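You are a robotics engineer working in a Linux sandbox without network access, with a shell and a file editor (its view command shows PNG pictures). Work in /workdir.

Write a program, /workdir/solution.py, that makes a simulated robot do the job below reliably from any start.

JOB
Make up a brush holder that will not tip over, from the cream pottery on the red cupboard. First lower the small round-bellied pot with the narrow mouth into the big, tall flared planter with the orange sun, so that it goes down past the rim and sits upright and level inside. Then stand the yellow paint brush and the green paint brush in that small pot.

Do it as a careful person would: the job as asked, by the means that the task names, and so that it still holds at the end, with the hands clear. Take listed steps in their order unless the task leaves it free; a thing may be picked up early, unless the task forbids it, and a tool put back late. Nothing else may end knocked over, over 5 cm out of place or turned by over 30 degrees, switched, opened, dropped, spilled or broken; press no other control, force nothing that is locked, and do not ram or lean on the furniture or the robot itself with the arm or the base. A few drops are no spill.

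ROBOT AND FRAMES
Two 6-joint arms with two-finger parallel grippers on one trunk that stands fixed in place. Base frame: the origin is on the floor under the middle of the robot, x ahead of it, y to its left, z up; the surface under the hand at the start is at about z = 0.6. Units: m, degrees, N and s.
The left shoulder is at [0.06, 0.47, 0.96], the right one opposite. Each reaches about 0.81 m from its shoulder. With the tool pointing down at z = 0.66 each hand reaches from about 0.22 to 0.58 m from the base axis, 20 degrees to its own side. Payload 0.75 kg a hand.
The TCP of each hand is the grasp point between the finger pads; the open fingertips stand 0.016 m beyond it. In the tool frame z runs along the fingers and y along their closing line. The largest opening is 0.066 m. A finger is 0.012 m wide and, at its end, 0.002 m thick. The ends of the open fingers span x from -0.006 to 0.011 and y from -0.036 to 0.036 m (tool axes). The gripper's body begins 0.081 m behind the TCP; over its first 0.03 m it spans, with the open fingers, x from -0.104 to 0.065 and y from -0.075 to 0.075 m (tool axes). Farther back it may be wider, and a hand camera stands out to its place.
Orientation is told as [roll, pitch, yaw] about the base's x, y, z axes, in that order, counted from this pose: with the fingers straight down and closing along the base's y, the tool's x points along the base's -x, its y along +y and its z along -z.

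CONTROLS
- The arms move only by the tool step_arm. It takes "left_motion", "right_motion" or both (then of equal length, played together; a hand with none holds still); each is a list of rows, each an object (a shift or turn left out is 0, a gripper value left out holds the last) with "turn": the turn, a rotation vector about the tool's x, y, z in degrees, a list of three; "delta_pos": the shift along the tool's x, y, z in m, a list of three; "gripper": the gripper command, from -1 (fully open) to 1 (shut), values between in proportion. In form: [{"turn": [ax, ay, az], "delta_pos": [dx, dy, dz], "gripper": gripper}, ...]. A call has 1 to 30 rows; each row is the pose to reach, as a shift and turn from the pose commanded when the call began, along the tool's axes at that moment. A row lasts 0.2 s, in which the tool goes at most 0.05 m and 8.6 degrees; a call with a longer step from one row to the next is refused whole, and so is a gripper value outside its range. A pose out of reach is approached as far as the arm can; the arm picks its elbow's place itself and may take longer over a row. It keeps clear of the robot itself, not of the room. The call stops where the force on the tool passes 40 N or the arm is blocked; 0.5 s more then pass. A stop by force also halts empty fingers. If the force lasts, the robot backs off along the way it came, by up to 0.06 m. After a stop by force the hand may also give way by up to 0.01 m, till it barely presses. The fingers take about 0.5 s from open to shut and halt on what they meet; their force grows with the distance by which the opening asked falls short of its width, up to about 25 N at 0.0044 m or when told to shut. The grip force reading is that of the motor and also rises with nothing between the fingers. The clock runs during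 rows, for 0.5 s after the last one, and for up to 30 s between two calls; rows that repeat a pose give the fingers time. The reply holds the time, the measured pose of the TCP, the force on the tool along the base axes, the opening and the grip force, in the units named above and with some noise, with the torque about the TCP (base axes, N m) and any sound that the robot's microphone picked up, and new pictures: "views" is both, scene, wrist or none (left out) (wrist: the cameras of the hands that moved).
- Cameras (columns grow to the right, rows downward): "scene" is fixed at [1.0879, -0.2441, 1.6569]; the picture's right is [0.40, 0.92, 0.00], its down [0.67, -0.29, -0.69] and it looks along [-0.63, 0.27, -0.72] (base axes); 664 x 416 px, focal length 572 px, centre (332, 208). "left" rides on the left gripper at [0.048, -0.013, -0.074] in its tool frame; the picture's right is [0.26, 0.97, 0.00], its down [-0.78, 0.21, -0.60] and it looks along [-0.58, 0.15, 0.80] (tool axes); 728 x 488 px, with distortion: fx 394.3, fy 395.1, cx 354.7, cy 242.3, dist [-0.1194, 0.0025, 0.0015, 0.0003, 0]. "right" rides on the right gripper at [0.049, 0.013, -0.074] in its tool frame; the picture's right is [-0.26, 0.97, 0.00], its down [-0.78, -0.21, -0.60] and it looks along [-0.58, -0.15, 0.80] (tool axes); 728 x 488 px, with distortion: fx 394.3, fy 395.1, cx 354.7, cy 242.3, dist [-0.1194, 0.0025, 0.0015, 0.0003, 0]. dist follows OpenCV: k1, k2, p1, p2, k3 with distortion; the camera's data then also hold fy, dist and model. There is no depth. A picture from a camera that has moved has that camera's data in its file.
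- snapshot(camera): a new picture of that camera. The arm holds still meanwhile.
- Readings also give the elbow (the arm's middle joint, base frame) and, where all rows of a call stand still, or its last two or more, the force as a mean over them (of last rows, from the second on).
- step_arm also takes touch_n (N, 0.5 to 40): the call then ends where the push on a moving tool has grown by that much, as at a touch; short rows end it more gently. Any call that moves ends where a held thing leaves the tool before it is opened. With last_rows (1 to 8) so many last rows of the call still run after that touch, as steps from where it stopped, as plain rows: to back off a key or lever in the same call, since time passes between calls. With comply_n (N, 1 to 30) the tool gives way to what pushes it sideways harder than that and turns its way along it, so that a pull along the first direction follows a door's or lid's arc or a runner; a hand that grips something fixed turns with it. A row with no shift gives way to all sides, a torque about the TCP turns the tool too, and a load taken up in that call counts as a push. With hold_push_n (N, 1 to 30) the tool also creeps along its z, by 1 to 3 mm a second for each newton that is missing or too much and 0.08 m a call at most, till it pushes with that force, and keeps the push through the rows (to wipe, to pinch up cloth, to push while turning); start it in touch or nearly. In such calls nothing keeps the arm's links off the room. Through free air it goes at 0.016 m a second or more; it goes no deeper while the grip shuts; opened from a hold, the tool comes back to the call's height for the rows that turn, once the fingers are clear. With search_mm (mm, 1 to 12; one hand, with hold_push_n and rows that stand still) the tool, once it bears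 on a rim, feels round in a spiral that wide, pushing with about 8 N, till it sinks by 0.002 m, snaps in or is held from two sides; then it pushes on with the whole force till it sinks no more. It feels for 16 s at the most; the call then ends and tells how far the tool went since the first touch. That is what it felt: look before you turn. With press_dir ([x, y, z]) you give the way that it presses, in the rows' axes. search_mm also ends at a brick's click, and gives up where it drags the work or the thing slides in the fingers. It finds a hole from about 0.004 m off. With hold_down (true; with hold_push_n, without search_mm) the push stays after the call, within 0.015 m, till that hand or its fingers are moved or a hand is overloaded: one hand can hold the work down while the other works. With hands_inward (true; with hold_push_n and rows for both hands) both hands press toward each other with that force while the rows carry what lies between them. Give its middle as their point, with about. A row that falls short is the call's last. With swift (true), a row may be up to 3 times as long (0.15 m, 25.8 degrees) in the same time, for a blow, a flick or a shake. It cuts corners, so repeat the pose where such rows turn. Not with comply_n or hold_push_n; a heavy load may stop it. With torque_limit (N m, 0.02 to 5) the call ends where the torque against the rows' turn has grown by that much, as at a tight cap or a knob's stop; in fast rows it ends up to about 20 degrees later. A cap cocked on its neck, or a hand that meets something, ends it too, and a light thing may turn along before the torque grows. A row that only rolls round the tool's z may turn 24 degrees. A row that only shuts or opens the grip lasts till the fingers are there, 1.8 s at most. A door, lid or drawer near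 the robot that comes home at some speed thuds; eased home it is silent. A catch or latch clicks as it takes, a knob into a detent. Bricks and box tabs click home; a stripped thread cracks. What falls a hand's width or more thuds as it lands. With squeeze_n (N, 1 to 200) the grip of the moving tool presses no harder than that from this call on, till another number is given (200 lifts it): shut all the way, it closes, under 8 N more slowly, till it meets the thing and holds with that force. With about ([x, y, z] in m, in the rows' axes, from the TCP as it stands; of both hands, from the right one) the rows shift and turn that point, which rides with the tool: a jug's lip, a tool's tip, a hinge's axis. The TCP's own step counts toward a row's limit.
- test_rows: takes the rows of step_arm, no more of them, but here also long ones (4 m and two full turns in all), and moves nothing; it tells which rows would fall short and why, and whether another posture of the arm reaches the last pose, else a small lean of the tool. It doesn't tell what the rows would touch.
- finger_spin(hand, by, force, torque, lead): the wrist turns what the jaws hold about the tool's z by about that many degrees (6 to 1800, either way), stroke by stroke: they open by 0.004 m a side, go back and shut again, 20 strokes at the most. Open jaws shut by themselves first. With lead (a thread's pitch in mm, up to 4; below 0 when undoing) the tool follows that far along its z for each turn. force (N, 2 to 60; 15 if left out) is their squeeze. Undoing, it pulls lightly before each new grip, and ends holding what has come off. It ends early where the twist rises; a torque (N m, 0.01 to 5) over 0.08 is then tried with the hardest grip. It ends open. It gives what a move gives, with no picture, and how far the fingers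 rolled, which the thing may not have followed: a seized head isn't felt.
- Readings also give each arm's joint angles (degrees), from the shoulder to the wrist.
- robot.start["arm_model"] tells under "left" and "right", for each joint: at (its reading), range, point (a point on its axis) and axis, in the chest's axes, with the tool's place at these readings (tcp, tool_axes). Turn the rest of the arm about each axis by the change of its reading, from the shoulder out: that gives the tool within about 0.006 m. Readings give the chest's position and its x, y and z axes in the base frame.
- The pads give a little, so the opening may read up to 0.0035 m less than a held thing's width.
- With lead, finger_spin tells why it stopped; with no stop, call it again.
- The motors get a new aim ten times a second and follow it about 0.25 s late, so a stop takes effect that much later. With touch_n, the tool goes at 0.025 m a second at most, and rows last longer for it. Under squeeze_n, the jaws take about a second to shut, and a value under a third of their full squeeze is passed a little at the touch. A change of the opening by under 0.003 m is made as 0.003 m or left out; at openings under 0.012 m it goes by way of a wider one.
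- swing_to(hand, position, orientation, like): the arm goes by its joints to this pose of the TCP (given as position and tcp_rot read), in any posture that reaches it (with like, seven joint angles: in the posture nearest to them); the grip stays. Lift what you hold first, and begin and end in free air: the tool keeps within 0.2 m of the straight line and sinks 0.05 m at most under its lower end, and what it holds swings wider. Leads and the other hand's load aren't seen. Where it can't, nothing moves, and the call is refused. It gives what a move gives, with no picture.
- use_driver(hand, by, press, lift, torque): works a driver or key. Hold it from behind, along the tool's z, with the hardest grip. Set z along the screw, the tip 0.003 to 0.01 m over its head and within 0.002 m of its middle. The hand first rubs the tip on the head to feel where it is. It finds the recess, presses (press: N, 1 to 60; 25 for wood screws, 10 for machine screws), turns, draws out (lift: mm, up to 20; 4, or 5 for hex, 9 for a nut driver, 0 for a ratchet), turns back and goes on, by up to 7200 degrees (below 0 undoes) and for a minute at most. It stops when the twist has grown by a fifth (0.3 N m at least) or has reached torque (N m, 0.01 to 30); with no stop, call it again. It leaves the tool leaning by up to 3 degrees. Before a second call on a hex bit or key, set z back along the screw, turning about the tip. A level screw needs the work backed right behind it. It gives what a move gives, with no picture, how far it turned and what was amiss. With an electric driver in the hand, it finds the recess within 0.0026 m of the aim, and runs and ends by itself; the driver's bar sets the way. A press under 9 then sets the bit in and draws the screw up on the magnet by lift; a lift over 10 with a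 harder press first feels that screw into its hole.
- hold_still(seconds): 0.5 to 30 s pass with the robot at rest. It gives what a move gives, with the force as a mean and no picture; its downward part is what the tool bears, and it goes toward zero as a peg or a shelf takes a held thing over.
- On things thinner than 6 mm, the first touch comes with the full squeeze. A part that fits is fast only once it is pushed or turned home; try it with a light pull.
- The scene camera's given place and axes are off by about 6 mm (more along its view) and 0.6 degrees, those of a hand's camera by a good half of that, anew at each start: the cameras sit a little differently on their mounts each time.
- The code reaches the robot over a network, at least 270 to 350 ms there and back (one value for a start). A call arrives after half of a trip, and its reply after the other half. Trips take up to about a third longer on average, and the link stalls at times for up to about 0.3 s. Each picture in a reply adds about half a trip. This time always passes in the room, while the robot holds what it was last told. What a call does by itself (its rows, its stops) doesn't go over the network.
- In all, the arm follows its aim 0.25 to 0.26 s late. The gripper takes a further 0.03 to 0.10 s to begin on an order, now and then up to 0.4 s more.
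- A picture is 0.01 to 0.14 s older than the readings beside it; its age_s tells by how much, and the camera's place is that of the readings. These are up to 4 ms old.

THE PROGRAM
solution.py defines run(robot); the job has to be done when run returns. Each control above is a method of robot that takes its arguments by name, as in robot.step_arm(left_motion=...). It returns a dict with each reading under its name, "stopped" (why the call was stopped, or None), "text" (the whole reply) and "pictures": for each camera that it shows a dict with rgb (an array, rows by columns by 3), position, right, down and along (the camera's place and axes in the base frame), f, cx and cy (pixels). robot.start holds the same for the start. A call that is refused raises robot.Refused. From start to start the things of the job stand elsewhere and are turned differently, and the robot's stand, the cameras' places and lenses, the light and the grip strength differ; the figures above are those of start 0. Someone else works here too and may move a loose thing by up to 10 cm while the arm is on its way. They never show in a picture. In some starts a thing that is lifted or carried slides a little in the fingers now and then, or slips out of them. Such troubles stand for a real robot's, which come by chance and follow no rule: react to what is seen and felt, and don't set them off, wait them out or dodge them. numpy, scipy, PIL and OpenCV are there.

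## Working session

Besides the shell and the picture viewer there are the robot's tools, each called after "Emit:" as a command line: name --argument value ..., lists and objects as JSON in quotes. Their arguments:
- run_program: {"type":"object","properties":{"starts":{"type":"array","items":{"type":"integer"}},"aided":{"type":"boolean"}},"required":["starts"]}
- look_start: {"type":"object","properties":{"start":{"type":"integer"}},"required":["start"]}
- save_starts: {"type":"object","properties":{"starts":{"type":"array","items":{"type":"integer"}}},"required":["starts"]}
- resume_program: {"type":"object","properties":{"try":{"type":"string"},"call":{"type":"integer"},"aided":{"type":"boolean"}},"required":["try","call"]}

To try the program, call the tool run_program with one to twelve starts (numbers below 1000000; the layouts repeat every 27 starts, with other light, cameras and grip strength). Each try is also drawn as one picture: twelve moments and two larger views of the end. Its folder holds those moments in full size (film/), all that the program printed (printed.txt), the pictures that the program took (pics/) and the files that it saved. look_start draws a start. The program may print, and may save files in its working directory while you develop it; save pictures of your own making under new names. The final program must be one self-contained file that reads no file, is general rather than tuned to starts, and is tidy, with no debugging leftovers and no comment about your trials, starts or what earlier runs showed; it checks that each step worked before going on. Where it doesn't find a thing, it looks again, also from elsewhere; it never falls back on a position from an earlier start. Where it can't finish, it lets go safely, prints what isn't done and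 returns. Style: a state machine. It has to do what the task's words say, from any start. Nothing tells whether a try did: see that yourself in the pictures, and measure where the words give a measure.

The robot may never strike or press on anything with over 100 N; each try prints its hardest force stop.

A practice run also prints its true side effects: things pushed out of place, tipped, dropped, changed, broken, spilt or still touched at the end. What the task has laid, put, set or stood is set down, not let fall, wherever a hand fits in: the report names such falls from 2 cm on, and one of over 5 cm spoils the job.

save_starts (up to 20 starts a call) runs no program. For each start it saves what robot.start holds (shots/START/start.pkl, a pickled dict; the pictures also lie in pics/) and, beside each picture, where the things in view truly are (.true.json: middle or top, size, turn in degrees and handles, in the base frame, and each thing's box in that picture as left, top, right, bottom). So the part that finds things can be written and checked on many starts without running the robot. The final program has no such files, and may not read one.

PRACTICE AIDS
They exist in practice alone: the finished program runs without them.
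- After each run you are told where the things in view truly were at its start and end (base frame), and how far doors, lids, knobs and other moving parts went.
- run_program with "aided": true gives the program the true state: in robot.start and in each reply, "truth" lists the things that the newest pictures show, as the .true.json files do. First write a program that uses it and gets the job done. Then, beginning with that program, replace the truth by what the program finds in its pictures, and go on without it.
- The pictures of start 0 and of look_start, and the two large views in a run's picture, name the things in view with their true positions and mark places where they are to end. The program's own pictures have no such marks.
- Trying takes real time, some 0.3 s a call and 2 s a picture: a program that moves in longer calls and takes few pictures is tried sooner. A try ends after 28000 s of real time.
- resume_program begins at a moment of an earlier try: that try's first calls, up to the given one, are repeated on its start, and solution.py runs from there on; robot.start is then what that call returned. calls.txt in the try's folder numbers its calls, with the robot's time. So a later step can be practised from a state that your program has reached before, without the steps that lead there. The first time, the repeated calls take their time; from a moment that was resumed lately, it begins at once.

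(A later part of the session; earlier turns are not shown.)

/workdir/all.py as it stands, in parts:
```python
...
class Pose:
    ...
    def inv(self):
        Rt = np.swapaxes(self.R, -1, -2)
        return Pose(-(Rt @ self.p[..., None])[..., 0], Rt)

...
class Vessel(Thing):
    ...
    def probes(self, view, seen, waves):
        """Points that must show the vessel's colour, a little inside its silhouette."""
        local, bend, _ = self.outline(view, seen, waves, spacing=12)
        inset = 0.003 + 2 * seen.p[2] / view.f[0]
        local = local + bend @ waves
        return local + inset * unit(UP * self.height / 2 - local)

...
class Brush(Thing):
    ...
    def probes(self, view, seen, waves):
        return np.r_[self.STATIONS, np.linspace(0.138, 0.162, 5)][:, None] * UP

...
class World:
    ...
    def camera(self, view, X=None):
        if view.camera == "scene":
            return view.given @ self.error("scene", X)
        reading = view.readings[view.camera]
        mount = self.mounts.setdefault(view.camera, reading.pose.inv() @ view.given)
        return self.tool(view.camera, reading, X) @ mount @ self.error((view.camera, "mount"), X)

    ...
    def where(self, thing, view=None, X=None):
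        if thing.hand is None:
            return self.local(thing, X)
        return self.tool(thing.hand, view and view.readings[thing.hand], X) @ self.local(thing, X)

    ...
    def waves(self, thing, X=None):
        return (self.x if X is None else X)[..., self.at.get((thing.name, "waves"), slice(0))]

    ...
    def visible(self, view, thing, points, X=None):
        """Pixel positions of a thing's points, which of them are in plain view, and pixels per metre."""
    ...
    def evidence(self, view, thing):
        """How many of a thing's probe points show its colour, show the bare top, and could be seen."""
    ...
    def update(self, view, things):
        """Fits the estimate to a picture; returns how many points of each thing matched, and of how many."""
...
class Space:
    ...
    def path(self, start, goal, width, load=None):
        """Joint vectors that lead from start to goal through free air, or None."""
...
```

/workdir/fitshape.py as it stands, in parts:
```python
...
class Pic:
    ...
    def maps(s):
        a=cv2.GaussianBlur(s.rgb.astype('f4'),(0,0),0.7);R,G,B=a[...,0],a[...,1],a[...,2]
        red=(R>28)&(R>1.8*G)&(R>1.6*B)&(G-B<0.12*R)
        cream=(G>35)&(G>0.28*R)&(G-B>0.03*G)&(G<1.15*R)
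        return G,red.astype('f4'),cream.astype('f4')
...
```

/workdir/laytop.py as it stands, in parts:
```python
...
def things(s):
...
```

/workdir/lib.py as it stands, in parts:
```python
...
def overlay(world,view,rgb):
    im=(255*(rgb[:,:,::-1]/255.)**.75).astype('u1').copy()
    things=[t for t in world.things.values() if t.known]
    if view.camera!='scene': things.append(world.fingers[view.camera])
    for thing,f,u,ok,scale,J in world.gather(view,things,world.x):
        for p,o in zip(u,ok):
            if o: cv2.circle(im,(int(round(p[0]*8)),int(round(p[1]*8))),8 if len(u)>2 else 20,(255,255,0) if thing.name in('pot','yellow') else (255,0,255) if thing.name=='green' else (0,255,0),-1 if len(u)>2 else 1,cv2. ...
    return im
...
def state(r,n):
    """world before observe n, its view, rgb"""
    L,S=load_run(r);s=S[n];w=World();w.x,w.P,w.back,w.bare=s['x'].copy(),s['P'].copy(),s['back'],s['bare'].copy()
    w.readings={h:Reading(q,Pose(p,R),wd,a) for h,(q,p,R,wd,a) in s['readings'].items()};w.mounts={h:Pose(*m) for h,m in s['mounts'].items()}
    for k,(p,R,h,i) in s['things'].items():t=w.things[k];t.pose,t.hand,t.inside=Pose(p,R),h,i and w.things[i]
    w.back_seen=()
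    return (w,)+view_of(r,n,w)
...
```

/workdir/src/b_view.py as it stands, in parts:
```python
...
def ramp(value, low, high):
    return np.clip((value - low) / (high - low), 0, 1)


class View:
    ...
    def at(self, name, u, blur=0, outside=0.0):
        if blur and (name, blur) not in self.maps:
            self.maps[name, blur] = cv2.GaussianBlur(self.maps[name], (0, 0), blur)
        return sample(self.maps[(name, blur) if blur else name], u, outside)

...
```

```bash
cd /workdir; cat src/z_dev.py; cat lib.py; cat vm.py; ls runs/024_start54 | head -5; python3 vm.py 024_start54:77,78,79,80 2 1.0
```

```text
# ================= dev only
import pickle as _pk, time as _tm, traceback as _tb
np.set_printoptions(suppress=True, linewidth=200, precision=1)
_LOG, _N, _STATES = [], [0], []
_TR = open("trace.txt", "w")
def _t(*a):
    print(*a, file=_TR, flush=True)
class _Rec:
    def __init__(s, r): s.r = r; s.Refused = r.Refused; s.start = r.start; _LOG.append(("start", {}, r.start))
    def __getattr__(s, n):
        def f(**k):
            o = getattr(s.r, n)(**k); _LOG.append((n, k, o)); return o
        return f
def _overlay(world, view, rgb):
    im = (255 * (rgb[:, :, ::-1] / 255.) ** .75).astype('u1').copy()
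    things = [t for t in world.things.values() if t.known]
    if view.camera != 'scene': things.append(world.fingers[view.camera])
    for thing, f, u, ok, scale, J in world.gather(view, things, world.x):
        for p, o in zip(u, ok):
            if o: cv2.circle(im, (int(round(p[0] * 8)), int(round(p[1] * 8))), 8 if len(u) > 2 else 20, (255, 255, 0) if thing.name in ('pot', 'yellow') else (255, 0, 255) if thing.name == 'green' else (0, 255, 0), -1 if len(u) > 2 else 1, cv2.LINE_AA, 3)
    return im
def _pose(w, t):
    if not t.known: return t.name[:3] + "?"
    P = w.where(t); c = P.p if is_pottery(t) else P.p + .09 * P.axis
    s = t.name[:3] + ("*" if t.hand else "@" if t.inside else "") + str(np.round(1e3 * c).astype(int).tolist()).replace(" ", "")
    tilt = np.degrees(np.arccos(np.clip(P.axis[2], -1, 1)))
    return s + ("t%.0f" % tilt if is_pottery(t) and 30 > tilt > .5 else "t%.0fy%.0f" % (tilt, np.degrees(bearing(P.axis))) if tilt >= 30 else "" if is_pottery(t) else "t%.0fy%.0f" % (tilt, np.degrees(np.arctan2(P.axis[1], P.axis[0]))))
_vi = View.__init__
def _vinit(s, camera, picture, readings): _vi(s, camera, picture, readings); s.rgb = picture["rgb"]
View.__init__ = _vinit
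_ob = observe
def observe(world, view, *a, **k):
    _STATES.append(dict(call=len(_LOG) - 1, camera=view.camera, x=world.x.copy(), P=world.P.astype("f8"), readings={h: (r.q, r.pose.p, r.pose.R, r.width, r.angles) for h, r in world.readings.items()}, mounts={h: (m.p, m.R) for h, m in world.mounts.items()}, back=world.back, bare=world.bare.copy(),
        things={n: (t.pose.p, t.pose.R, t.hand, t.inside and t.inside.name) for n, t in world.things.items() if t.known}))
    _ob(world, view, *a, **k); m = view.matched; n = _N[0]; _N[0] += 1
    im = _overlay(world, view, view.rgb); cv2.putText(im, f"{n} c{len(_LOG) - 1}", (5, 25), 0, .7, (0, 255, 255), 2)
    cv2.imwrite(f"v{n:03d}.jpg", im)
    _t(f"  v{n} {view.camera[0]}", *[_pose(world, t) for t in world.things.values() if t.name not in ("bowl", "cup")], *[f"{k[:3]}{a}/{b}" for k, (a, b) in m.items() if k not in ("bowl", "cup")])
    return m
_lb = locate_brush
def locate_brush(world, views, brush, vessel):
    r = _lb(world, views, brush, vessel)
    _t("   locate", _pose(world, brush), brush.inside and brush.inside.name, r, np.array([100 * brush_scores(world, v, brush, world.where(brush)[None])[0] for v in views]).astype(int) if brush.known else "")
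    return r
def _truth():
    o = next((o for _, _, o in _LOG[::-1] if o.get("pictures")), {})
    tr = o.get("truth") or []
    tr = tr.get("things", []) if isinstance(tr, dict) else tr
    out = []
    for t in tr:
        n = {"sun pinch pot": "pot", "sun planter": "pla", "paint brush": "br"}.get(t.get("name"))
        if n and "centre" in t: out.append(n + str(np.round(1e3 * np.array(t["centre"])).astype(int).tolist()).replace(" ", "") + "t%.0fy%.0f" % (t.get("tilt", 0), t.get("yaw", 0)))
    if out: _t("     TRUE", *sorted(set(out)))
_ti = Job.take_in
def _take_in(s, pictures):
    r = _ti(s, pictures); _truth(); return r
Job.take_in = _take_in
INJECT = {}   #INJ
_RNG = []
_se = Arm.send
def _send(s, commands, width=None, **o):
    th = next((t for t in s.world.things.values() if t.hand == s.hand), None)
    if not _RNG: _RNG.append(np.random.default_rng(int(abs(s.world.readings["left"].q.sum()) * 1e6)))
    if th is None or _STATE[0] != "carry" or len(commands) < 9 or INJECT.get(th.name, 0) <= 0: return _se(s, commands, width, **o)
    INJECT[th.name] -= 1
    k = int(len(commands) * _RNG[0].uniform(*INJECT.get("range", (.1, .95))))
    if "z" in INJECT:
        z = (tool_at(s.hand, np.array(commands)) @ s.world.local(th)).p[:, 2]
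        if z.max() < INJECT["z"]: INJECT[th.name] += 1; return _se(s, commands, width, **o)
        k = min(int(np.argmax(z > INJECT["z"])) + int(_RNG[0].integers(0, INJECT.get("late", 3))), len(commands) - 2)
    a = max(k - 24, 0)
    if a: _se(s, commands[:a], width, **o)
    batch = np.array(commands[a:k + 4])
    steps = tool_at(s.hand, s.command).inv() @ tool_at(s.hand, batch)
    rows = [{"delta_pos": p.tolist(), "turn": turn.tolist()} for p, turn in zip(steps.p, rotvec(steps.R) / DEG)]
    rows[k - a]["gripper"] = 0.5
    r = s.robot.step_arm(**{s.hand + "_motion": rows}); s.note(r); s.command = batch[-1]
    if r["stopped"]: s.resync()
    P = s.world.where(th); _t("  INJECTED", th.name, k, "of", len(commands), 1e3 * (P.p + P.axis * th.height / 2), "t%.0f" % np.degrees(tilt(P)))
    _se(s, [s.command] * 2, 0)
    raise Setback("injected drop of " + th.name)
Arm.send = _send
_STATE = [None]
_fo = Arm.follow
def _follow(s, legs, *a, **k):
    try: _fo(s, legs, *a, **k)
    finally:
        g = tool_at(s.hand, np.array(legs[-1][-1])); o = _LOG[-1][2]
        _t(f"    c{len(_LOG) - 1} {s.hand[0]} legs{len(legs)} err", 1e3 * (s.tool.p - g.p), "%.1fdeg" % np.degrees(length(rotvec(s.tool.R @ g.R.T))), "q", np.round(np.degrees(s.world.readings[s.hand].q)).astype(int), "F", np.array(o.get(s.hand + "_contact_force", 0)), "w%.1f" % (1e3 * s.width), o.get("stopped") or "")
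Arm.follow = _follow
def _wrap(name):
    f = getattr(Job, name)
    def g(s, *a, **k):
        _STATE[0] = name
        _t(name, "" if s.wanted is None else s.wanted.name, "t=%.0f" % next((o["clock"] for _, _, o in _LOG[::-1] if "clock" in o), 0), "w", *["%.1f" % (1e3 * x.width) for x in s.arms.values()])
        try: r = f(s, *a, **k)
        except Setback as e: _t("SETBACK", e); raise
        except Exception: _t("CRASH", _tb.format_exc()); print("CRASH", _tb.format_exc()[-400:]); raise
        if name == "lift" and INJECT.get("move", 0) > 0 and s.plan.relay is None:
            INJECT["move"] -= 1; d = np.random.default_rng(len(_LOG)).uniform(.03, .09) * heading(len(_LOG) * 2.3); _t("  INJECTED move", 1e3 * d)
            for t in [s.planter] + s.world.contents(s.planter): t.pose = t.pose.shifted(d)
        if name == "inspect" and INJECT.get("stop") and s.is_done(s.pot): return s.report
        if name == "decide" and r == s.approach and s.plan.push: _t("  plan", s.plan.hand, "pot push lean%.0f" % np.degrees(np.arcsin(-s.grip_pose().axis @ heading(bearing(s.world.where(s.pot).axis)))), "cost%.1f" % s.plan.cost)
        elif name == "decide" and r == s.approach:
            p = s.plan; g = p.grip
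            _t("  plan", p.hand, p.thing.name, "g%.0f" % np.degrees(np.arcsin(g.R[1, 2])) if is_pottery(p.thing) else "s%.0f p%.0f%s" % (1e3 * g.apply(np.array([[.003, 0, .013]]))[0, 2], np.degrees(np.arcsin(-g.R[2, 2])), "f" if g.R[2, 0] < 0 else ""), "spin%.0f" % np.degrees(p.spin), "cost%.1f" % p.cost, None if p.relay is None else 1e3 * p.relay.p)
        return r
    setattr(Job, name, g)
for _n in ("survey decide search examine push approach grasp slide lift carry lower release inspect recover finish give_up").split():
    if hasattr(Job, _n): _wrap(_n)
_run = run
def run(robot):
    try: _run(_Rec(robot))
    except Exception:
        _t(_tb.format_exc()); print(_tb.format_exc()[-600:])
    finally:
        for _, _, o in _LOG:
            for p in o.get("pictures", {}).values():
                p["rgb"] = cv2.imencode(".png", p["rgb"])[1] if p["rgb"].ndim == 3 else p["rgb"]
        _pk.dump(_LOG, open("log.pkl", "wb")); _pk.dump(_STATES, open("states.pkl", "wb"))
"""dev helpers: load the sources as one module, truth, overlays"""
import glob,pickle,json,sys,time
import numpy as np,cv2
np.set_printoptions(suppress=True,linewidth=200,precision=3)
exec(compile(''.join(open(f).read() for f in sorted(glob.glob('/workdir/src/[a-y]_*.py'))),'/workdir/all.py','exec'))
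open('/workdir/all.py','w').write(''.join(open(f).read() for f in sorted(glob.glob('/workdir/src/[a-y]_*.py'))))
from logm import grid as montage
NAMES={'pot':'sun pinch pot','planter':'sun planter','bowl':'sun bowl','cup':'doodled cup'}
def truth(s):
    out={};br=[]
    for s2 in [s]+list(range(s%27,208,27)):
      for c in('scene','left','right'):
        try: th=json.load(open(f'/workdir/shots/{s2}/pics/000_{c}.true.json'))['things']
        except FileNotFoundError: continue
        for t in th:
            for n,k in NAMES.items():
                if t['name']==k and n not in out: out[n]=np.array(t.get('centre',t.get('top')))
            if t['name']=='paint brush' and not any(length(np.array(t['centre'])-b[0])<.01 for b in br): br.append((np.array(t['centre']),np.radians(t['yaw'])))
            if t['name']=='key bunch':
                n=heading(np.radians(t['yaw']+70));out['back']=(n,n@np.array(t['centre'])+.283);out['keys']=np.array(t['centre'])
    br.sort(key=lambda b:b[0]@out['back'][0] if 'back' in out else b[0][0]+b[0][1])
    for n,b in zip(('yellow','green'),br): out[n]=b
    return out
def overlay(world,view,rgb):
    im=(255*(rgb[:,:,::-1]/255.)**.75).astype('u1').copy()
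    things=[t for t in world.things.values() if t.known]
    if view.camera!='scene': things.append(world.fingers[view.camera])
    for thing,f,u,ok,scale,J in world.gather(view,things,world.x):
        for p,o in zip(u,ok):
            if o: cv2.circle(im,(int(round(p[0]*8)),int(round(p[1]*8))),8 if len(u)>2 else 20,(255,255,0) if thing.name in('pot','yellow') else (255,0,255) if thing.name=='green' else (0,255,0),-1 if len(u)>2 else 1,cv2.LINE_AA,3)
    return im
def errors(world,T):
    o={}
    for n,t in world.things.items():
        if n not in T: continue
        if not t.known: o[n]=None;continue
        P=world.where(t)
        if isinstance(t,Vessel): o[n]=np.round(1e3*(P.p-T[n])[:2]).astype(int).tolist()
        else: o[n]=np.round(np.r_[1e3*(P.p+.09*P.axis-T[n][0])[:2],(np.degrees(np.arctan2(P.axis[1],P.axis[0])-T[n][1])+180)%360-180]).astype(int).tolist()
    return o
_RUNS={}
def load_run(r):
    if r not in _RUNS:
        d=glob.glob(f'/workdir/runs/{r}')[0];_RUNS.clear();_RUNS[r]=(pickle.load(open(d+'/log.pkl','rb')),pickle.load(open(d+'/states.pkl','rb')))
    return _RUNS[r]
def state(r,n):
    """world before observe n, its view, rgb"""
    L,S=load_run(r);s=S[n];w=World();w.x,w.P,w.back,w.bare=s['x'].copy(),s['P'].copy(),s['back'],s['bare'].copy()
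    w.readings={h:Reading(q,Pose(p,R),wd,a) for h,(q,p,R,wd,a) in s['readings'].items()};w.mounts={h:Pose(*m) for h,m in s['mounts'].items()}
    for k,(p,R,h,i) in s['things'].items():t=w.things[k];t.pose,t.hand,t.inside=Pose(p,R),h,i and w.things[i]
    w.back_seen=()
    return (w,)+view_of(r,n,w)
def view_of(r,n,w):
    L,S=load_run(r);s=S[n];p=dict(L[s['call']][2]['pictures'][s['camera']]);p['rgb']=cv2.imdecode(p['rgb'],1)
    return View(s['camera'],p,{h:Reading(q,Pose(pp,R),wd,a) for h,(q,pp,R,wd,a) in s['readings'].items()}),p['rgb']
def show(w,t):
    if not t.known:return t.name[:3]+'?'
    P=w.where(t);c=P.p if is_pottery(t) else P.p+.09*P.axis
    return t.name[:3]+('*' if t.hand else '@' if t.inside else '')+str(np.round(1e3*c).astype(int).tolist()).replace(' ','')+'t%.0f'%np.degrees(tilt(P))+('' if is_pottery(t) else 'y%.0f'%np.degrees(np.arctan2(P.axis[1],P.axis[0])))
def crop(w,v,im,thing,size=.11,px=300):
    c=w.camera(v).inv().apply(w.where(thing,v).p[None]+.09*UP);u=v.pixels(c)[0];k=px/(2*size*v.f[0]/c[0,2])
    return cv2.warpAffine(im,np.array([[k,0,px/2-k*u[0]],[0,k,px/2-k*u[1]]]),(px,px),flags=cv2.INTER_CUBIC)
import sys,cv2,glob
from logm import grid
ims=[]
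for spec in sys.argv[1].split('+'):
    r,ns=spec.split(':');d=glob.glob(f'/workdir/runs/{r}')[0];fs=sorted(glob.glob(d+'/v???.jpg'))
    ims+=[cv2.imread(fs[int(i)]) for i in ns.split(',')]
grid(ims,int(sys.argv[2]) if len(sys.argv)>2 else 3,'/workdir/t.png',float(sys.argv[3]) if len(sys.argv)>3 else .7)
calls.txt
film
film.png
log.pkl
pics
```

View /workdir/t.png

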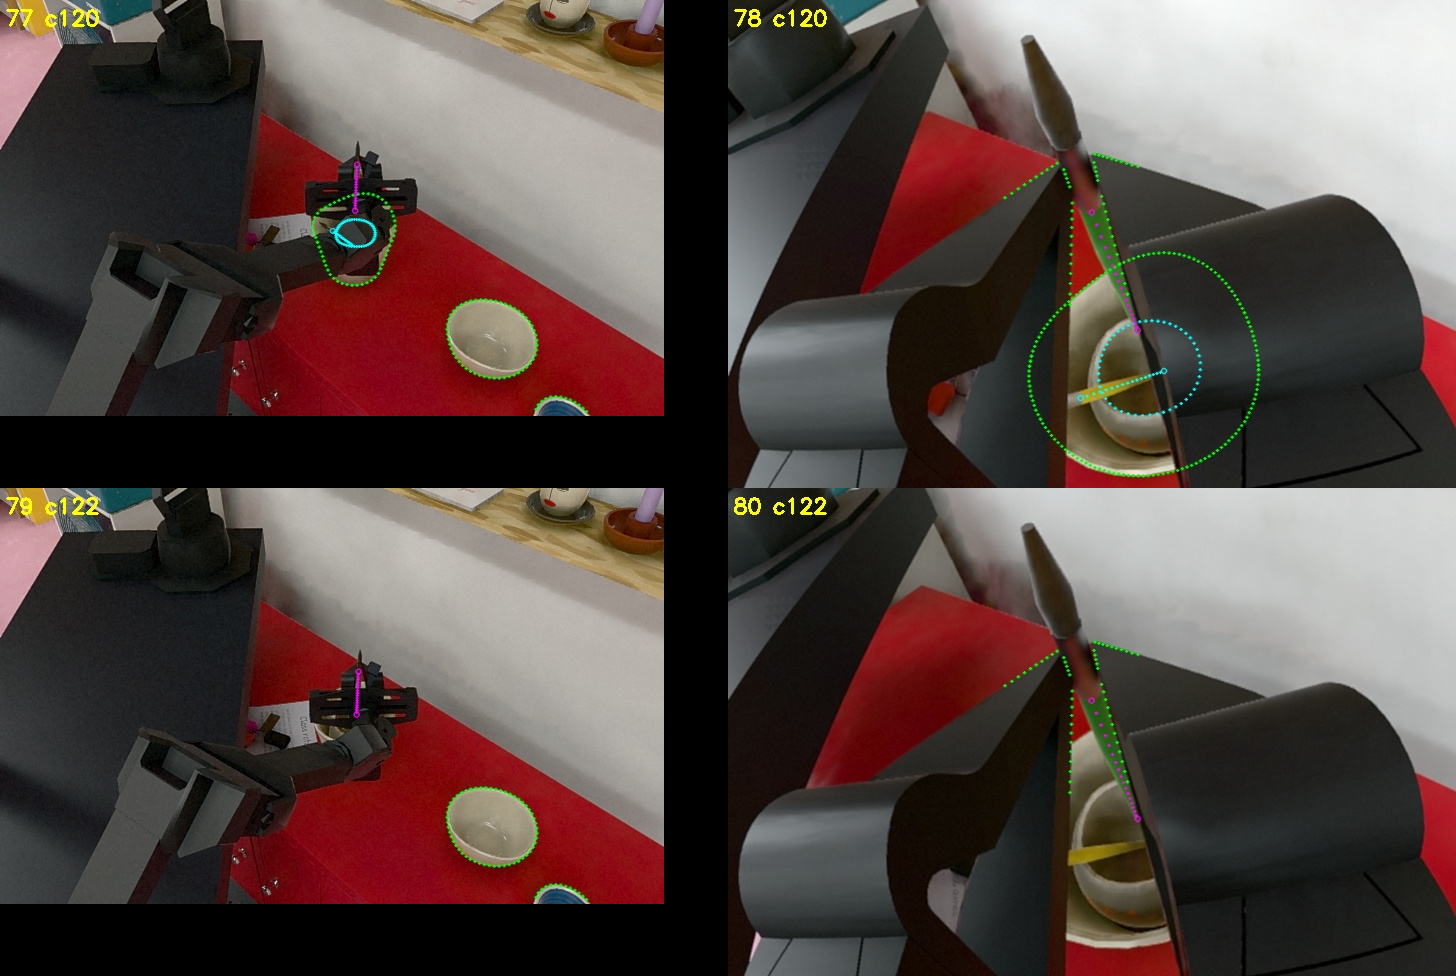

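```bash
cd /workdir; cat src/b_view.py; cat > /tmp/a.py <<'E'
import sys; sys.path.insert(0,'/workdir')
from lib import *
w,v,rgb=state('024_start54',79)
pl=w.things['planter']
print(w.evidence(v,pl))
m=w.update(v,[t for t in w.things.values() if t.known]);print(m,w.evidence(v,pl))
im=overlay(w,v,rgb)
seen=w.camera(v).inv()@w.where(pl,v);pr=pl.probes(v,seen,w.waves(pl));u,ok,_=w.visible(v,pl,pr)
red=ramp(v.at('red',u,1.2),.8,.95)
a=cv2.resize(im[150:310,290:430],None,fx=5,fy=5,interpolation=cv2.INTER_CUBIC)
for p,r in zip(u,red): cv2.circle(a,(int((p[0]-290+.5)*5),int((p[1]-150+.5)*5)),4,(0,255,255) if r>.5 else (255,0,0),-1)
b=cv2.resize(cv2.cvtColor((255*v.maps['red']).clip(0,255).astype('u1'),cv2.COLOR_GRAY2BGR)[150:310,290:430],None,fx=5,fy=5)
cv2.imwrite('/workdir/t.png',np.hstack([a,b]))
print(rgb[255:270:3,350:380:6],rgb[300,400])
E
python3 /tmp/a.py
```

```text
# ---------------------------------------------------------------- pictures

def sample(image, u, outside=0.0):
    """Bilinear lookup of an image at pixel positions of any shape."""
    h, w = image.shape
    x, y = np.nan_to_num(u[..., 0], nan=-9), np.nan_to_num(u[..., 1], nan=-9)
    inside = (x >= 0) & (y >= 0) & (x < w - 1) & (y < h - 1)
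    x, y = np.where(inside, x, 0), np.where(inside, y, 0)
    i, j = y.astype(int), x.astype(int)
    a, b, flat, k = y - i, x - j, image.ravel(), i * w + j
    value = (1 - a) * ((1 - b) * flat[k] + b * flat[k + 1]) + a * ((1 - b) * flat[k + w] + b * flat[k + w + 1])
    return np.where(inside, value, outside)


def ramp(value, low, high):
    return np.clip((value - low) / (high - low), 0, 1)


class View:
    """One picture with its camera data, the arms' readings and its colour maps."""

    def __init__(self, camera, picture, readings):
        self.camera, self.readings = camera, dict(readings)
        u, _, v = np.linalg.svd(np.stack([picture["right"], picture["down"], picture["along"]], 1))
        self.given = Pose(picture["position"], u @ v)
        self.fitted = self.given       # the camera's pose as estimated with this picture
        self.matched = {}              # for each thing, how many of its points matched and how many were in view
        self.f = np.array([picture["f"], picture.get("fy", picture["f"])])
        self.centre = np.array([picture["cx"], picture["cy"]]) - 0.5
        self.dist = picture.get("dist", np.zeros(5))
        self.size = np.array(picture["rgb"].shape[1::-1])
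        R, G, B = cv2.split(cv2.GaussianBlur(picture["rgb"].astype("f4"), (0, 0), 0.7))
        peak = np.maximum(np.maximum(R, G), B)
        paint, greenness = np.clip((G - B) / (peak + 12), 0, 1), ramp(G / (R + 1), 1.0, 1.2)
        vivid = paint / 2 + np.log1p(np.maximum(G - B, 0) / 8) / 6
        red = (R > 28) & (R > 1.8 * G) & (R > 1.6 * B) & (G - B < 0.12 * R)
        self.maps = {
            "light": G,
            "shade": np.sqrt(peak),
            "dark": peak < 32,
            "red": red,
            "glow": (R - G) / np.percentile(np.r_[(R - G)[red], 100], 70),
            "ground": red | (G > 70) & (paint < 0.08),
            "cream": (G > 35) & (G > 0.28 * R) & (G - B > 0.03 * G) & (G < 1.15 * R),
            "blue": (B > 30) & (B > 1.6 * R) & (B > G),
            "paint": paint,
            "vivid": vivid,
            "yellow": vivid * (1 - greenness),
            "green": vivid * greenness,
        }
        self.maps = {name: image.astype("f4") for name, image in self.maps.items()}

    def matches(self):
        return sum(fits for fits, _ in self.matched.values())

    def at(self, name, u, blur=0, outside=0.0):
        if blur and (name, blur) not in self.maps:
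            self.maps[name, blur] = cv2.GaussianBlur(self.maps[name], (0, 0), blur)
        return sample(self.maps[(name, blur) if blur else name], u, outside)

    def pixels(self, points):
        """Pixel positions of points in the camera's frame."""
        x = points[..., :2] / np.maximum(points[..., 2:], 1e-3)
        r2 = np.minimum((x * x).sum(-1, keepdims=True), 2.4)
        k, a, b = self.dist, x[..., :1], x[..., 1:]
        skew = np.concatenate([2 * k[2] * a * b + k[3] * (r2 + 2 * a * a),
                               k[2] * (r2 + 2 * b * b) + 2 * k[3] * a * b], -1)
        return (x * (1 + k[0] * r2 + k[1] * r2 * r2) + np.where(r2 < 2.4, skew, 0)) * self.f + self.centre

    def shows(self, u, border=3):
        return np.all((u > border) & (u < self.size - 1 - border), -1)

    def across(self, u, normal, blur=0):
        """A lookup of the maps at so many pixels, or units of the blur, along the normals."""
        return lambda name, by: self.at(name, u + np.multiply(by, blur or 1)[..., None] * normal, blur)


def best_step(score, steps, reach):
    """Where each row of scores peaks within its reach, and whether the peak counts."""
    score = np.where(np.abs(steps) <= reach[:, None] + 0.5, score, 0)
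    weighted = score * (1 - 0.4 * np.square(steps / (reach[:, None] + 0.5)))
    rows, j = np.arange(len(score)), np.clip(weighted.argmax(1), 1, len(steps) - 2)
    before, peak, after = score[rows, j - 1], score[rows, j], score[rows, j + 1]
    fine = np.clip(0.5 * (before - after) / np.minimum(before - 2 * peak + after, -1e-6), -1, 1)
    offset = steps[j] + fine * (steps[1] - steps[0])
    return offset, (peak > 0.3) & (np.abs(offset) < reach)
(0.16666666666666666, 0.125, 0.2916666666666667)
{'pot': array([ 4, 48]), 'planter': array([ 2, 54]), 'bowl': array([53, 53]), 'cup': array([13, 13]), 'yellow': array([ 0, 13]), 'green': array([ 6, 18])} (0.16666666666666666, 0.125, 0.2916666666666667)
[[[31 35 33]
  [37 38 38]
  [41 43 40]
  [29 30 28]
  [27 26 22]]

 [[28 31 29]
  [33 35 31]
  [36 38 38]
  [40 42 41]
  [20 19 14]]

 [[27 29 29]
  [34 38 34]
  [37 39 38]
  [37 40 38]
  [21 18 14]]

 [[ 5  5  4]
  [29 32 29]
  [36 38 35]
  [41 43 40]
  [28 16 11]]

 [[ 0  0  0]
  [27 28 29]
  [32 36 34]
  [29 24 22]
  [36 11 11]]] [101   2   4]
```

View /workdir/t.png

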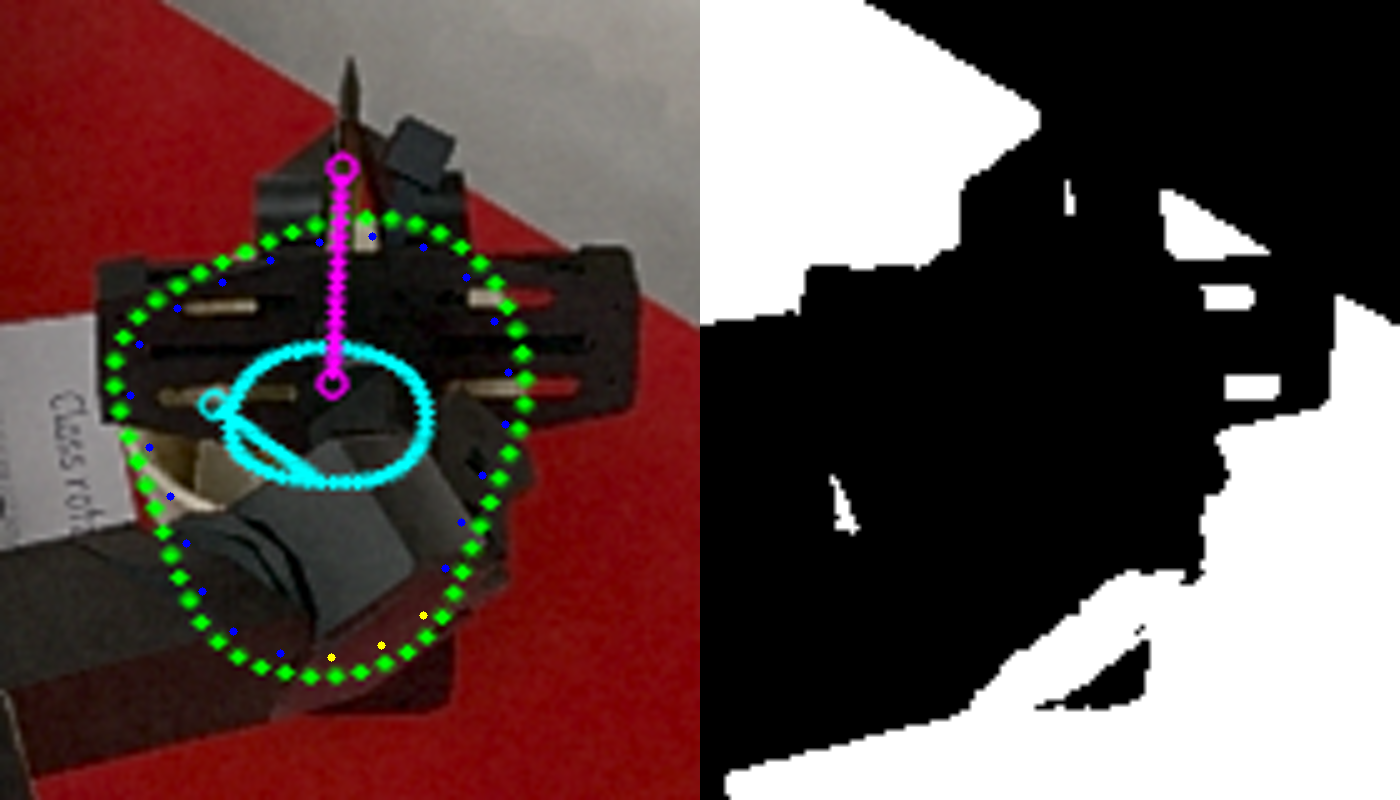

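```bash
cd /workdir; cat src/f_space.py; cat src/h_arm.py
```

```text
# ---------------------------------------------------------------- free space and paths

Q_LOW = np.array([-150, -90, -62, -150, 14, -168]) * DEG
Q_HIGH = np.array([150, 69, 78, 150, 118, 168]) * DEG
Q_STOP = np.array([179, 69.8, 90, 179, 127, 179]) * DEG
REACH = np.array([0.5, 0.5, 0.4, 0.2, 0.25, 0.12])   # about how far the hand goes for a radian of each joint
TIP_SPHERES, FINGER_SPHERES = 4, 16
CLUTTER = 0.015                    # height of flat things, such as keys, that may lie on the top


def hand_spheres(hand, width):
    """Spheres that fill the gripper in the tool's frame: fingertips first, then fingers, then the rest."""
    finger = [(0.003, 0.002, 0.012, 0.005), (0.002, 0.004, 0.002, 0.007),
              (0.006, 0.008, -0.012, 0.008), (-0.006, 0.008, -0.012, 0.008),
              (0.013, 0.010, -0.028, 0.010), (-0.013, 0.010, -0.028, 0.010),
              (0.018, 0.011, -0.046, 0.012), (-0.018, 0.011, -0.046, 0.012),
              (0.012, 0.016, -0.068, 0.016), (-0.012, 0.016, -0.068, 0.016)]
    rows = [(x, side * (width / 2 + y), z, r) for x, y, z, r in finger for side in (1, -1)]
    rows += [(x, y, -0.093, 0.016) for x in (-0.015, 0.015) for y in (-0.061, -0.03, 0, 0.03, 0.061)]
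    rows += [(-0.083, 0, -0.108, 0.031), (-0.045, 0, -0.115, 0.02),
             (0.053, -0.013 if hand == "left" else 0.013, -0.081, 0.014),
             (0, 0, -0.125, 0.035), (0, 0, -0.16, 0.04), (0, 0, -0.2, 0.042)]
    rows = np.array(rows)
    return rows[:, :3], rows[:, 3]


def arm_spheres(hand, q, width):
    elbow, wrist, tool = forward(hand, q)
    centres, radii = hand_spheres(hand, width)
    f, g = np.linspace(0, 0.83, 6)[:, None], np.array([0.5, 0.75])[:, None]
    fore = elbow[..., None, :] * (1 - f) + wrist[..., None, :] * f
    upper = SHOULDER[hand] * (1 - g) + elbow[..., None, :] * g
    return (np.concatenate([tool.apply(centres), fore, upper], -2),
            np.r_[radii, 0.05, 0.045, 0.04, 0.035, 0.035, 0.04, 0.05, 0.05])


def corner_gap(a, b):
    """Distance from a solid quadrant, given the distances beyond its two faces."""
    return np.hypot(np.maximum(a, 0), np.maximum(b, 0)) + np.minimum(np.maximum(a, b), 0)


class Space:
    """What one arm must keep clear of, as the world is estimated now."""

    def __init__(self, world, hand, without=None, other_arm=True):
        self.world, self.hand = world, hand
        self.things = [(t, world.where(t).inv()) for t in world.things.values()
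                       if t.known and t.hand is None and t is not without]
        self.offsets = world.x[world.at[hand, "joints"]]
        self.other = None
        if other_arm:
            other = other_hand(hand)
            centres, radii = arm_spheres(other, world.joints(other), world.readings[other].width)
            keep = np.r_[0:FINGER_SPHERES:3, FINGER_SPHERES:len(radii)]
            self.other = centres[keep], radii[keep] + 0.015

    def slack(self, q):
        """How far joint vectors are from the nearest limit; NaN counts as beyond it."""
        motor = np.nan_to_num(q - self.offsets, nan=9)
        return np.minimum(motor - Q_LOW, Q_HIGH - motor)

    def clearance(self, q, width, load=None, touch=()):
        """Least gap for each joint vector. The fingers may meet what is in `touch`; `load` is (thing, pose)."""
        points, radii = arm_spheres(self.hand, q, width)
        links = np.arange(len(radii) - 8, len(radii))
        if load:
            centres, sizes = load[0].spheres()
            points = np.concatenate([points, (tool_at(self.hand, q) @ load[1]).apply(centres)], -2)
            radii = np.r_[radii, sizes]
        x, y, z = np.moveaxis(points, -1, 0)
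        gap = z - TOP
        gap[..., FINGER_SPHERES:links[-1]] -= CLUTTER
        if "top" in touch:
            gap[..., :TIP_SPHERES] = 1
        beam = corner_gap(x - BEAM_FRONT, np.maximum(BEAM_Z[0] - z, z - BEAM_Z[1]))
        gap = np.minimum(gap, np.maximum(beam, np.abs(y) - BEAM_SIDE))
        tower = corner_gap(np.hypot(x - SHOULDER["left"][0], np.abs(y) - SHOULDER["left"][1]) - 0.09, z - 1.0)
        tower[..., links] = 1
        gap = np.minimum(gap, tower)
        if self.world.back:
            depth = self.world.back[1] - points @ self.world.back[0] - 0.015
            gap = np.minimum(gap, np.minimum(corner_gap(depth, SHELF_Z[0] - z), depth + WALL_GAP))
        for thing, into in self.things:
            apart = thing.gap(points @ into.R.T + into.p)
            if thing in touch:
                apart[..., :FINGER_SPHERES] = 1
            gap = np.minimum(gap, apart)
        if self.other:
            centres, sizes = self.other
            squares = (points ** 2).sum(-1)[..., None] - 2 * points @ centres.T + (centres ** 2).sum(-1)
            gap = np.minimum(gap, (np.sqrt(np.maximum(squares, 0)) - sizes).min(-1))
        return (gap - radii).min(-1)

    def cost(self, stages, least=0.002):
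        """Cost of passing through stages (poses, width, load, touch) of one shape; inf where it cannot be done."""
        shape = stages[0][0].shape
        index, total, first = np.arange(int(np.prod(shape))), 0, None
        joints = []
        for poses, *_ in stages:
            q = inverse(self.hand, Pose(poses.p.reshape(-1, 3)[index], poses.R.reshape(-1, 3, 3)[index]))
            slack = self.slack(q)
            first = q if first is None else first
            keep = (slack.min(-1) > 0) & (np.abs(q - first).max(-1) < 50 * DEG)
            total = np.maximum(total, (ramp(slack, np.array([8, 6, 14, 40, 16, 20]) * DEG, 0) ** 2).sum(-1))[keep]
            index, first, joints = index[keep], first[keep], [j[keep] for j in joints + [q]]
        tight = np.ones(len(index))
        for q, (_, *rest) in zip(joints, stages):
            live = np.flatnonzero(tight > least)
            for part in np.array_split(live, len(live) // 3000 + 1):
                tight[part] = np.minimum(tight[part], self.clearance(q[part], *rest))
        costs = np.full(int(np.prod(shape)), np.inf)
        costs[index] = np.where(tight > least, total + 3 * ramp(tight, 0.022, 0) ** 2, np.inf)
        return costs.reshape(shape)

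    def hazard(self, q, load):
        """How much harm it would do to lose the load at these joint vectors: high up, near an edge, over pottery."""
        thing, pose = load[0], tool_at(self.hand, q) @ load[1]
        middle = pose.p + pose.axis * thing.height / 2
        harm = ((middle[..., 2] - TOP) / 0.12) ** 2 + 5 * ramp(self.world.inset(middle), 0.1, 0)
        for other, into in self.things:
            if isinstance(other, Vessel) and other.on_top:
                harm += 2 * ramp(length((middle @ into.R.T + into.p)[..., :2]) - other.radius, 0.06, 0)
        return harm + (15 * (1 - pose.axis[..., 2]) if isinstance(thing, Vessel) else 0)

    def waypoints(self, start, goal, spread):
        """Random joint vectors near the way between two others, drawn both by the joints and by the tool's pose."""
        random, count = self.world.random, 300
        shares = np.clip(random.uniform(-0.3, 1.3, (3, count, 1)), 0, 1)
        noise = spread * random.uniform(0.1, 1, (count, 1)) * random.standard_normal((count, 6))
        detour = (noise * [18, 18, 18, 10, 18, 10] - [0, 7 * spread, 0, 0, 0, 0]) * DEG
        by_joints = start + shares[0] * (goal - start) + detour
        a, b = tool_at(self.hand, start), tool_at(self.hand, goal)
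        places = a.p + (b.p - a.p) * np.concatenate([shares[0], shares[0], shares[1]], 1) + 0.07 * noise[:, :3]
        by_tool = inverse(self.hand, Pose(places, a.toward(b, (shares[0] + shares[2])[:, 0] / 2).R))
        return random.permutation(np.vstack([by_joints, by_tool]))

    def path(self, start, goal, width, load=None):
        """Joint vectors that lead from start to goal through free air, or None."""
        ends = np.array([start, goal])
        tips, gaps = tool_at(self.hand, ends).p, self.clearance(ends, width, load)

        def free(q):
            away = length(tool_at(self.hand, q).p[:, None] - tips)
            return self.clearance(q, width, load) > np.minimum((gaps - 0.003 + 0.2 * away).min(1), 0.025)

        def passable(a, b):
            steps = int(np.abs((b - a) * REACH).sum() / 0.012) + 2
            return free(np.linspace(a, b, steps)).all()

        def best_route(nodes):
            nodes = nodes[self.slack(nodes).min(1) > 0]
            nodes = np.vstack([ends, nodes[free(nodes)][:160]])
            costs = length((nodes[:, None] - nodes) * REACH)
            if load:
                harm = self.hazard(nodes, load)
                costs *= 0.3 + (harm[:, None] + harm + 4 * self.hazard((nodes[:, None] + nodes) / 2, load)) / 6
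            route = lazy_route(costs + 0.06, lambda i, j: passable(nodes[i], nodes[j]))
            return None if route is None else nodes[route[1:]]

        if not load and passable(start, goal):
            return ends[1:]
        for spread in (0.5, 1, 1.6):
            route = best_route(self.waypoints(start, goal, spread))
            if route is not None:
                break
        for spread in (5 * DEG, 2.5 * DEG):
            if load and route is not None and len(route) > 1:
                near = np.tile(route[:-1], (80, 1))
                near[len(route) - 1:] += spread * self.world.random.standard_normal(near[len(route) - 1:].shape)
                better = best_route(near)
                route = route if better is None else better
        return route


def lazy_route(costs, passable):
    """The cheapest route from node 0 to node 1, or None; only edges that it would use are tested."""
    checked = set()
    for _ in range(300):
        before = dijkstra(costs, indices=1, return_predecessors=True)[1]
        if before[0] < 0:
            break
        route = [0]
        while route[-1] != 1:
            route.append(before[route[-1]])
        blocked = next((edge for edge in zip(route, route[1:]) if edge not in checked and not passable(*edge)), None)
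        if blocked is None:
            return route
        checked.update(zip(route, route[1:route.index(blocked[1])]))
        costs[blocked] = costs[blocked[::-1]] = 0
    return None


# ---------------------------------------------------------------- moving an arm

class Setback(Exception):
    """A step did not go as planned."""


class Arm:
    """Moves one arm along joint paths and makes up for the lag that friction leaves in its joints."""

    def __init__(self, robot, world, hand):
        self.robot, self.world, self.hand = robot, world, hand
        self.command = world.readings[hand].q
        self.way = np.zeros(6)              # the way that each joint last went
        self.learned = np.zeros((2, 6))     # further lag when going up and going down

    @property
    def width(self):
        return self.world.readings[self.hand].width

    @property
    def tool(self):
        return self.world.tool(self.hand)

    def lag(self, q, way):
        """The reading less the command, once the joints have come to rest after going these ways."""
        reach = length((forward(self.hand, q)[1] - SHOULDER[self.hand])[:2])
        rising = np.array([-0.12, -0.3, -0.7, -0.15, 0.55, -0.1]) * DEG + self.learned[0]
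        falling = np.array([0.14, 0.2 + 3.2 * reach, 0.1, 0.1, 0.8, 0.25]) * DEG + self.learned[1]
        return np.where(way > 0, rising, np.where(way < 0, falling, 0))

    def send(self, commands, width=None, **options):
        """Plays rows that pass through these joint commands; returns the last reply."""
        for first in range(0, len(commands), 30):
            batch = np.array(commands[first:first + 30])
            steps = tool_at(self.hand, self.command).inv() @ tool_at(self.hand, batch)
            rows = [{"delta_pos": p.tolist(), "turn": turn.tolist()} for p, turn in zip(steps.p, rotvec(steps.R) / DEG)]
            if width is not None:
                rows[0]["gripper"] = float(np.clip(1 - 2 * width / FULL_OPEN, -1, 1))
            try:
                reply = self.robot.step_arm(**{self.hand + "_motion": rows}, **options)
            except self.robot.Refused as refusal:
                raise Setback(f"a move was refused ({refusal})")
            self.note(reply)
            self.command = batch[-1]
            if reply["stopped"] or "as far as the arm can" in reply["text"]:
                self.resync()
            if reply["stopped"]:
                raise Setback(f"the {self.hand} arm {reply['stopped']}")
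        return reply

    def note(self, reply):
        for hand in HANDS:
            self.world.note_reading(hand, read_arm(hand, reply))

    def resync(self):
        """Rows count from the commanded pose; where that is not known, sets it to where the arm is."""
        reading = self.world.readings[self.hand]
        self.command, self.way = reading.q - [0, 0.4 * DEG, 0, 0, 0, 0], np.zeros(6)
        pose = tool_at(self.hand, self.command)
        angles = Rotation.from_matrix(pose.R @ DOWN_POSE).as_euler("xyz", degrees=True)
        try:
            self.note(self.robot.swing_to(hand=self.hand, position=pose.p.tolist(), orientation=angles.tolist(),
                                          like=list(reading.angles)))
        except self.robot.Refused:
            self.command = reading.q

    def rest(self, width=None, rows=1, **options):
        return self.send([self.command] * rows, width, **options)

    def follow(self, legs, step=0.04, width=None, free=True, **options):
        """Goes through legs of true joint vectors, `step` metres a row, with a short halt after each."""
        start = here = self.world.readings[self.hand].q
        last, commands, travel = self.command, [], np.zeros(6)
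        for leg in legs:
            corners = [last]
            for there in self.world.motor_joints(self.hand, np.array(leg)):
                change = there - here
                way = np.where(np.abs(change) > 0.06 * DEG, np.sign(change), self.way)
                travel = np.where(way == self.way, travel, 0) + np.abs(change)
                corners += [here - self.lag(here, way), there - self.lag(there, way)]
                here, self.way = there, way
            corners = list(np.minimum(corners, Q_STOP))
            fine = np.vstack([np.linspace(a, b, int(np.abs(b - a).max() / (0.3 * DEG)) + 2)[:-1]
                              for a, b in zip(corners, corners[1:])] + corners[-1:])
            tools = tool_at(self.hand, fine)
            turns = length(rotvec((tools[:-1].inv() @ tools[1:]).R))
            need = np.maximum(length(np.diff(tools.p, axis=0)) / step, turns / min(7 * DEG, 5 * step))
            clock = np.r_[0, np.cumsum(np.maximum(need, np.abs(np.diff(fine, axis=0)).max(1) / (9 * DEG)) + 1e-9)]
            ticks = np.linspace(0, clock[-1], int(clock[-1]) + 2)[1:]
            last = corners[-1]
            commands += list(np.stack([np.interp(ticks, clock, column) for column in fine.T], -1)) + [last]
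        self.send(commands, width, **options)
        if free:
            q = self.world.readings[self.hand].q
            surprise = np.clip(q - here, -2 * DEG, 2 * DEG) * np.where(travel > 0.5 * DEG, 0.8, 0.5)
            self.learned += surprise * np.where([self.way >= 0, self.way <= 0], 1, 0.4)

    def line(self, goal, step=0.015, width=None, free=True, **options):
        """Goes straight to a true tool pose."""
        start = self.tool
        count = int(length(goal.p - start.p) / 0.015 + length(rotvec(goal.R @ start.R.T)) / (5 * DEG)) + 1
        q = inverse(self.hand, start.toward(goal, np.arange(1, count + 1) / count))
        here = self.world.joints(self.hand)
        slack = Space(self.world, self.hand, other_arm=False).slack
        allowed = np.minimum(slack(here), 0) - np.array([10, 2, 10, 15, 7, 5]) * DEG
        if not (slack(q) > allowed).all() or np.abs(np.diff(np.vstack([here, q]), axis=0)).max() > 40 * DEG:
            raise Setback(f"a straight move is out of the {self.hand} arm's reach")
        self.follow([q], step, width, free, **options)

    def trim(self, goal, within=0.0035):
        """Closes what is left of the gap to a true tool pose."""
        for _ in range(2):
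            if length(goal.p - self.tool.p) + 0.06 * length(rotvec(goal.R @ self.tool.R.T)) < within:
                return
            self.line(goal)

    def travel(self, goal, width=None, load=None):
        """Goes through free air to a true joint vector; tells whether there was a path."""
        space = Space(self.world, self.hand)
        path = space.path(self.world.joints(self.hand), goal, max(self.width, width or 0), load)
        if path is not None:
            self.follow([[q] for q in path], 0.02 if load else 0.04, width)
        return path is not None
```

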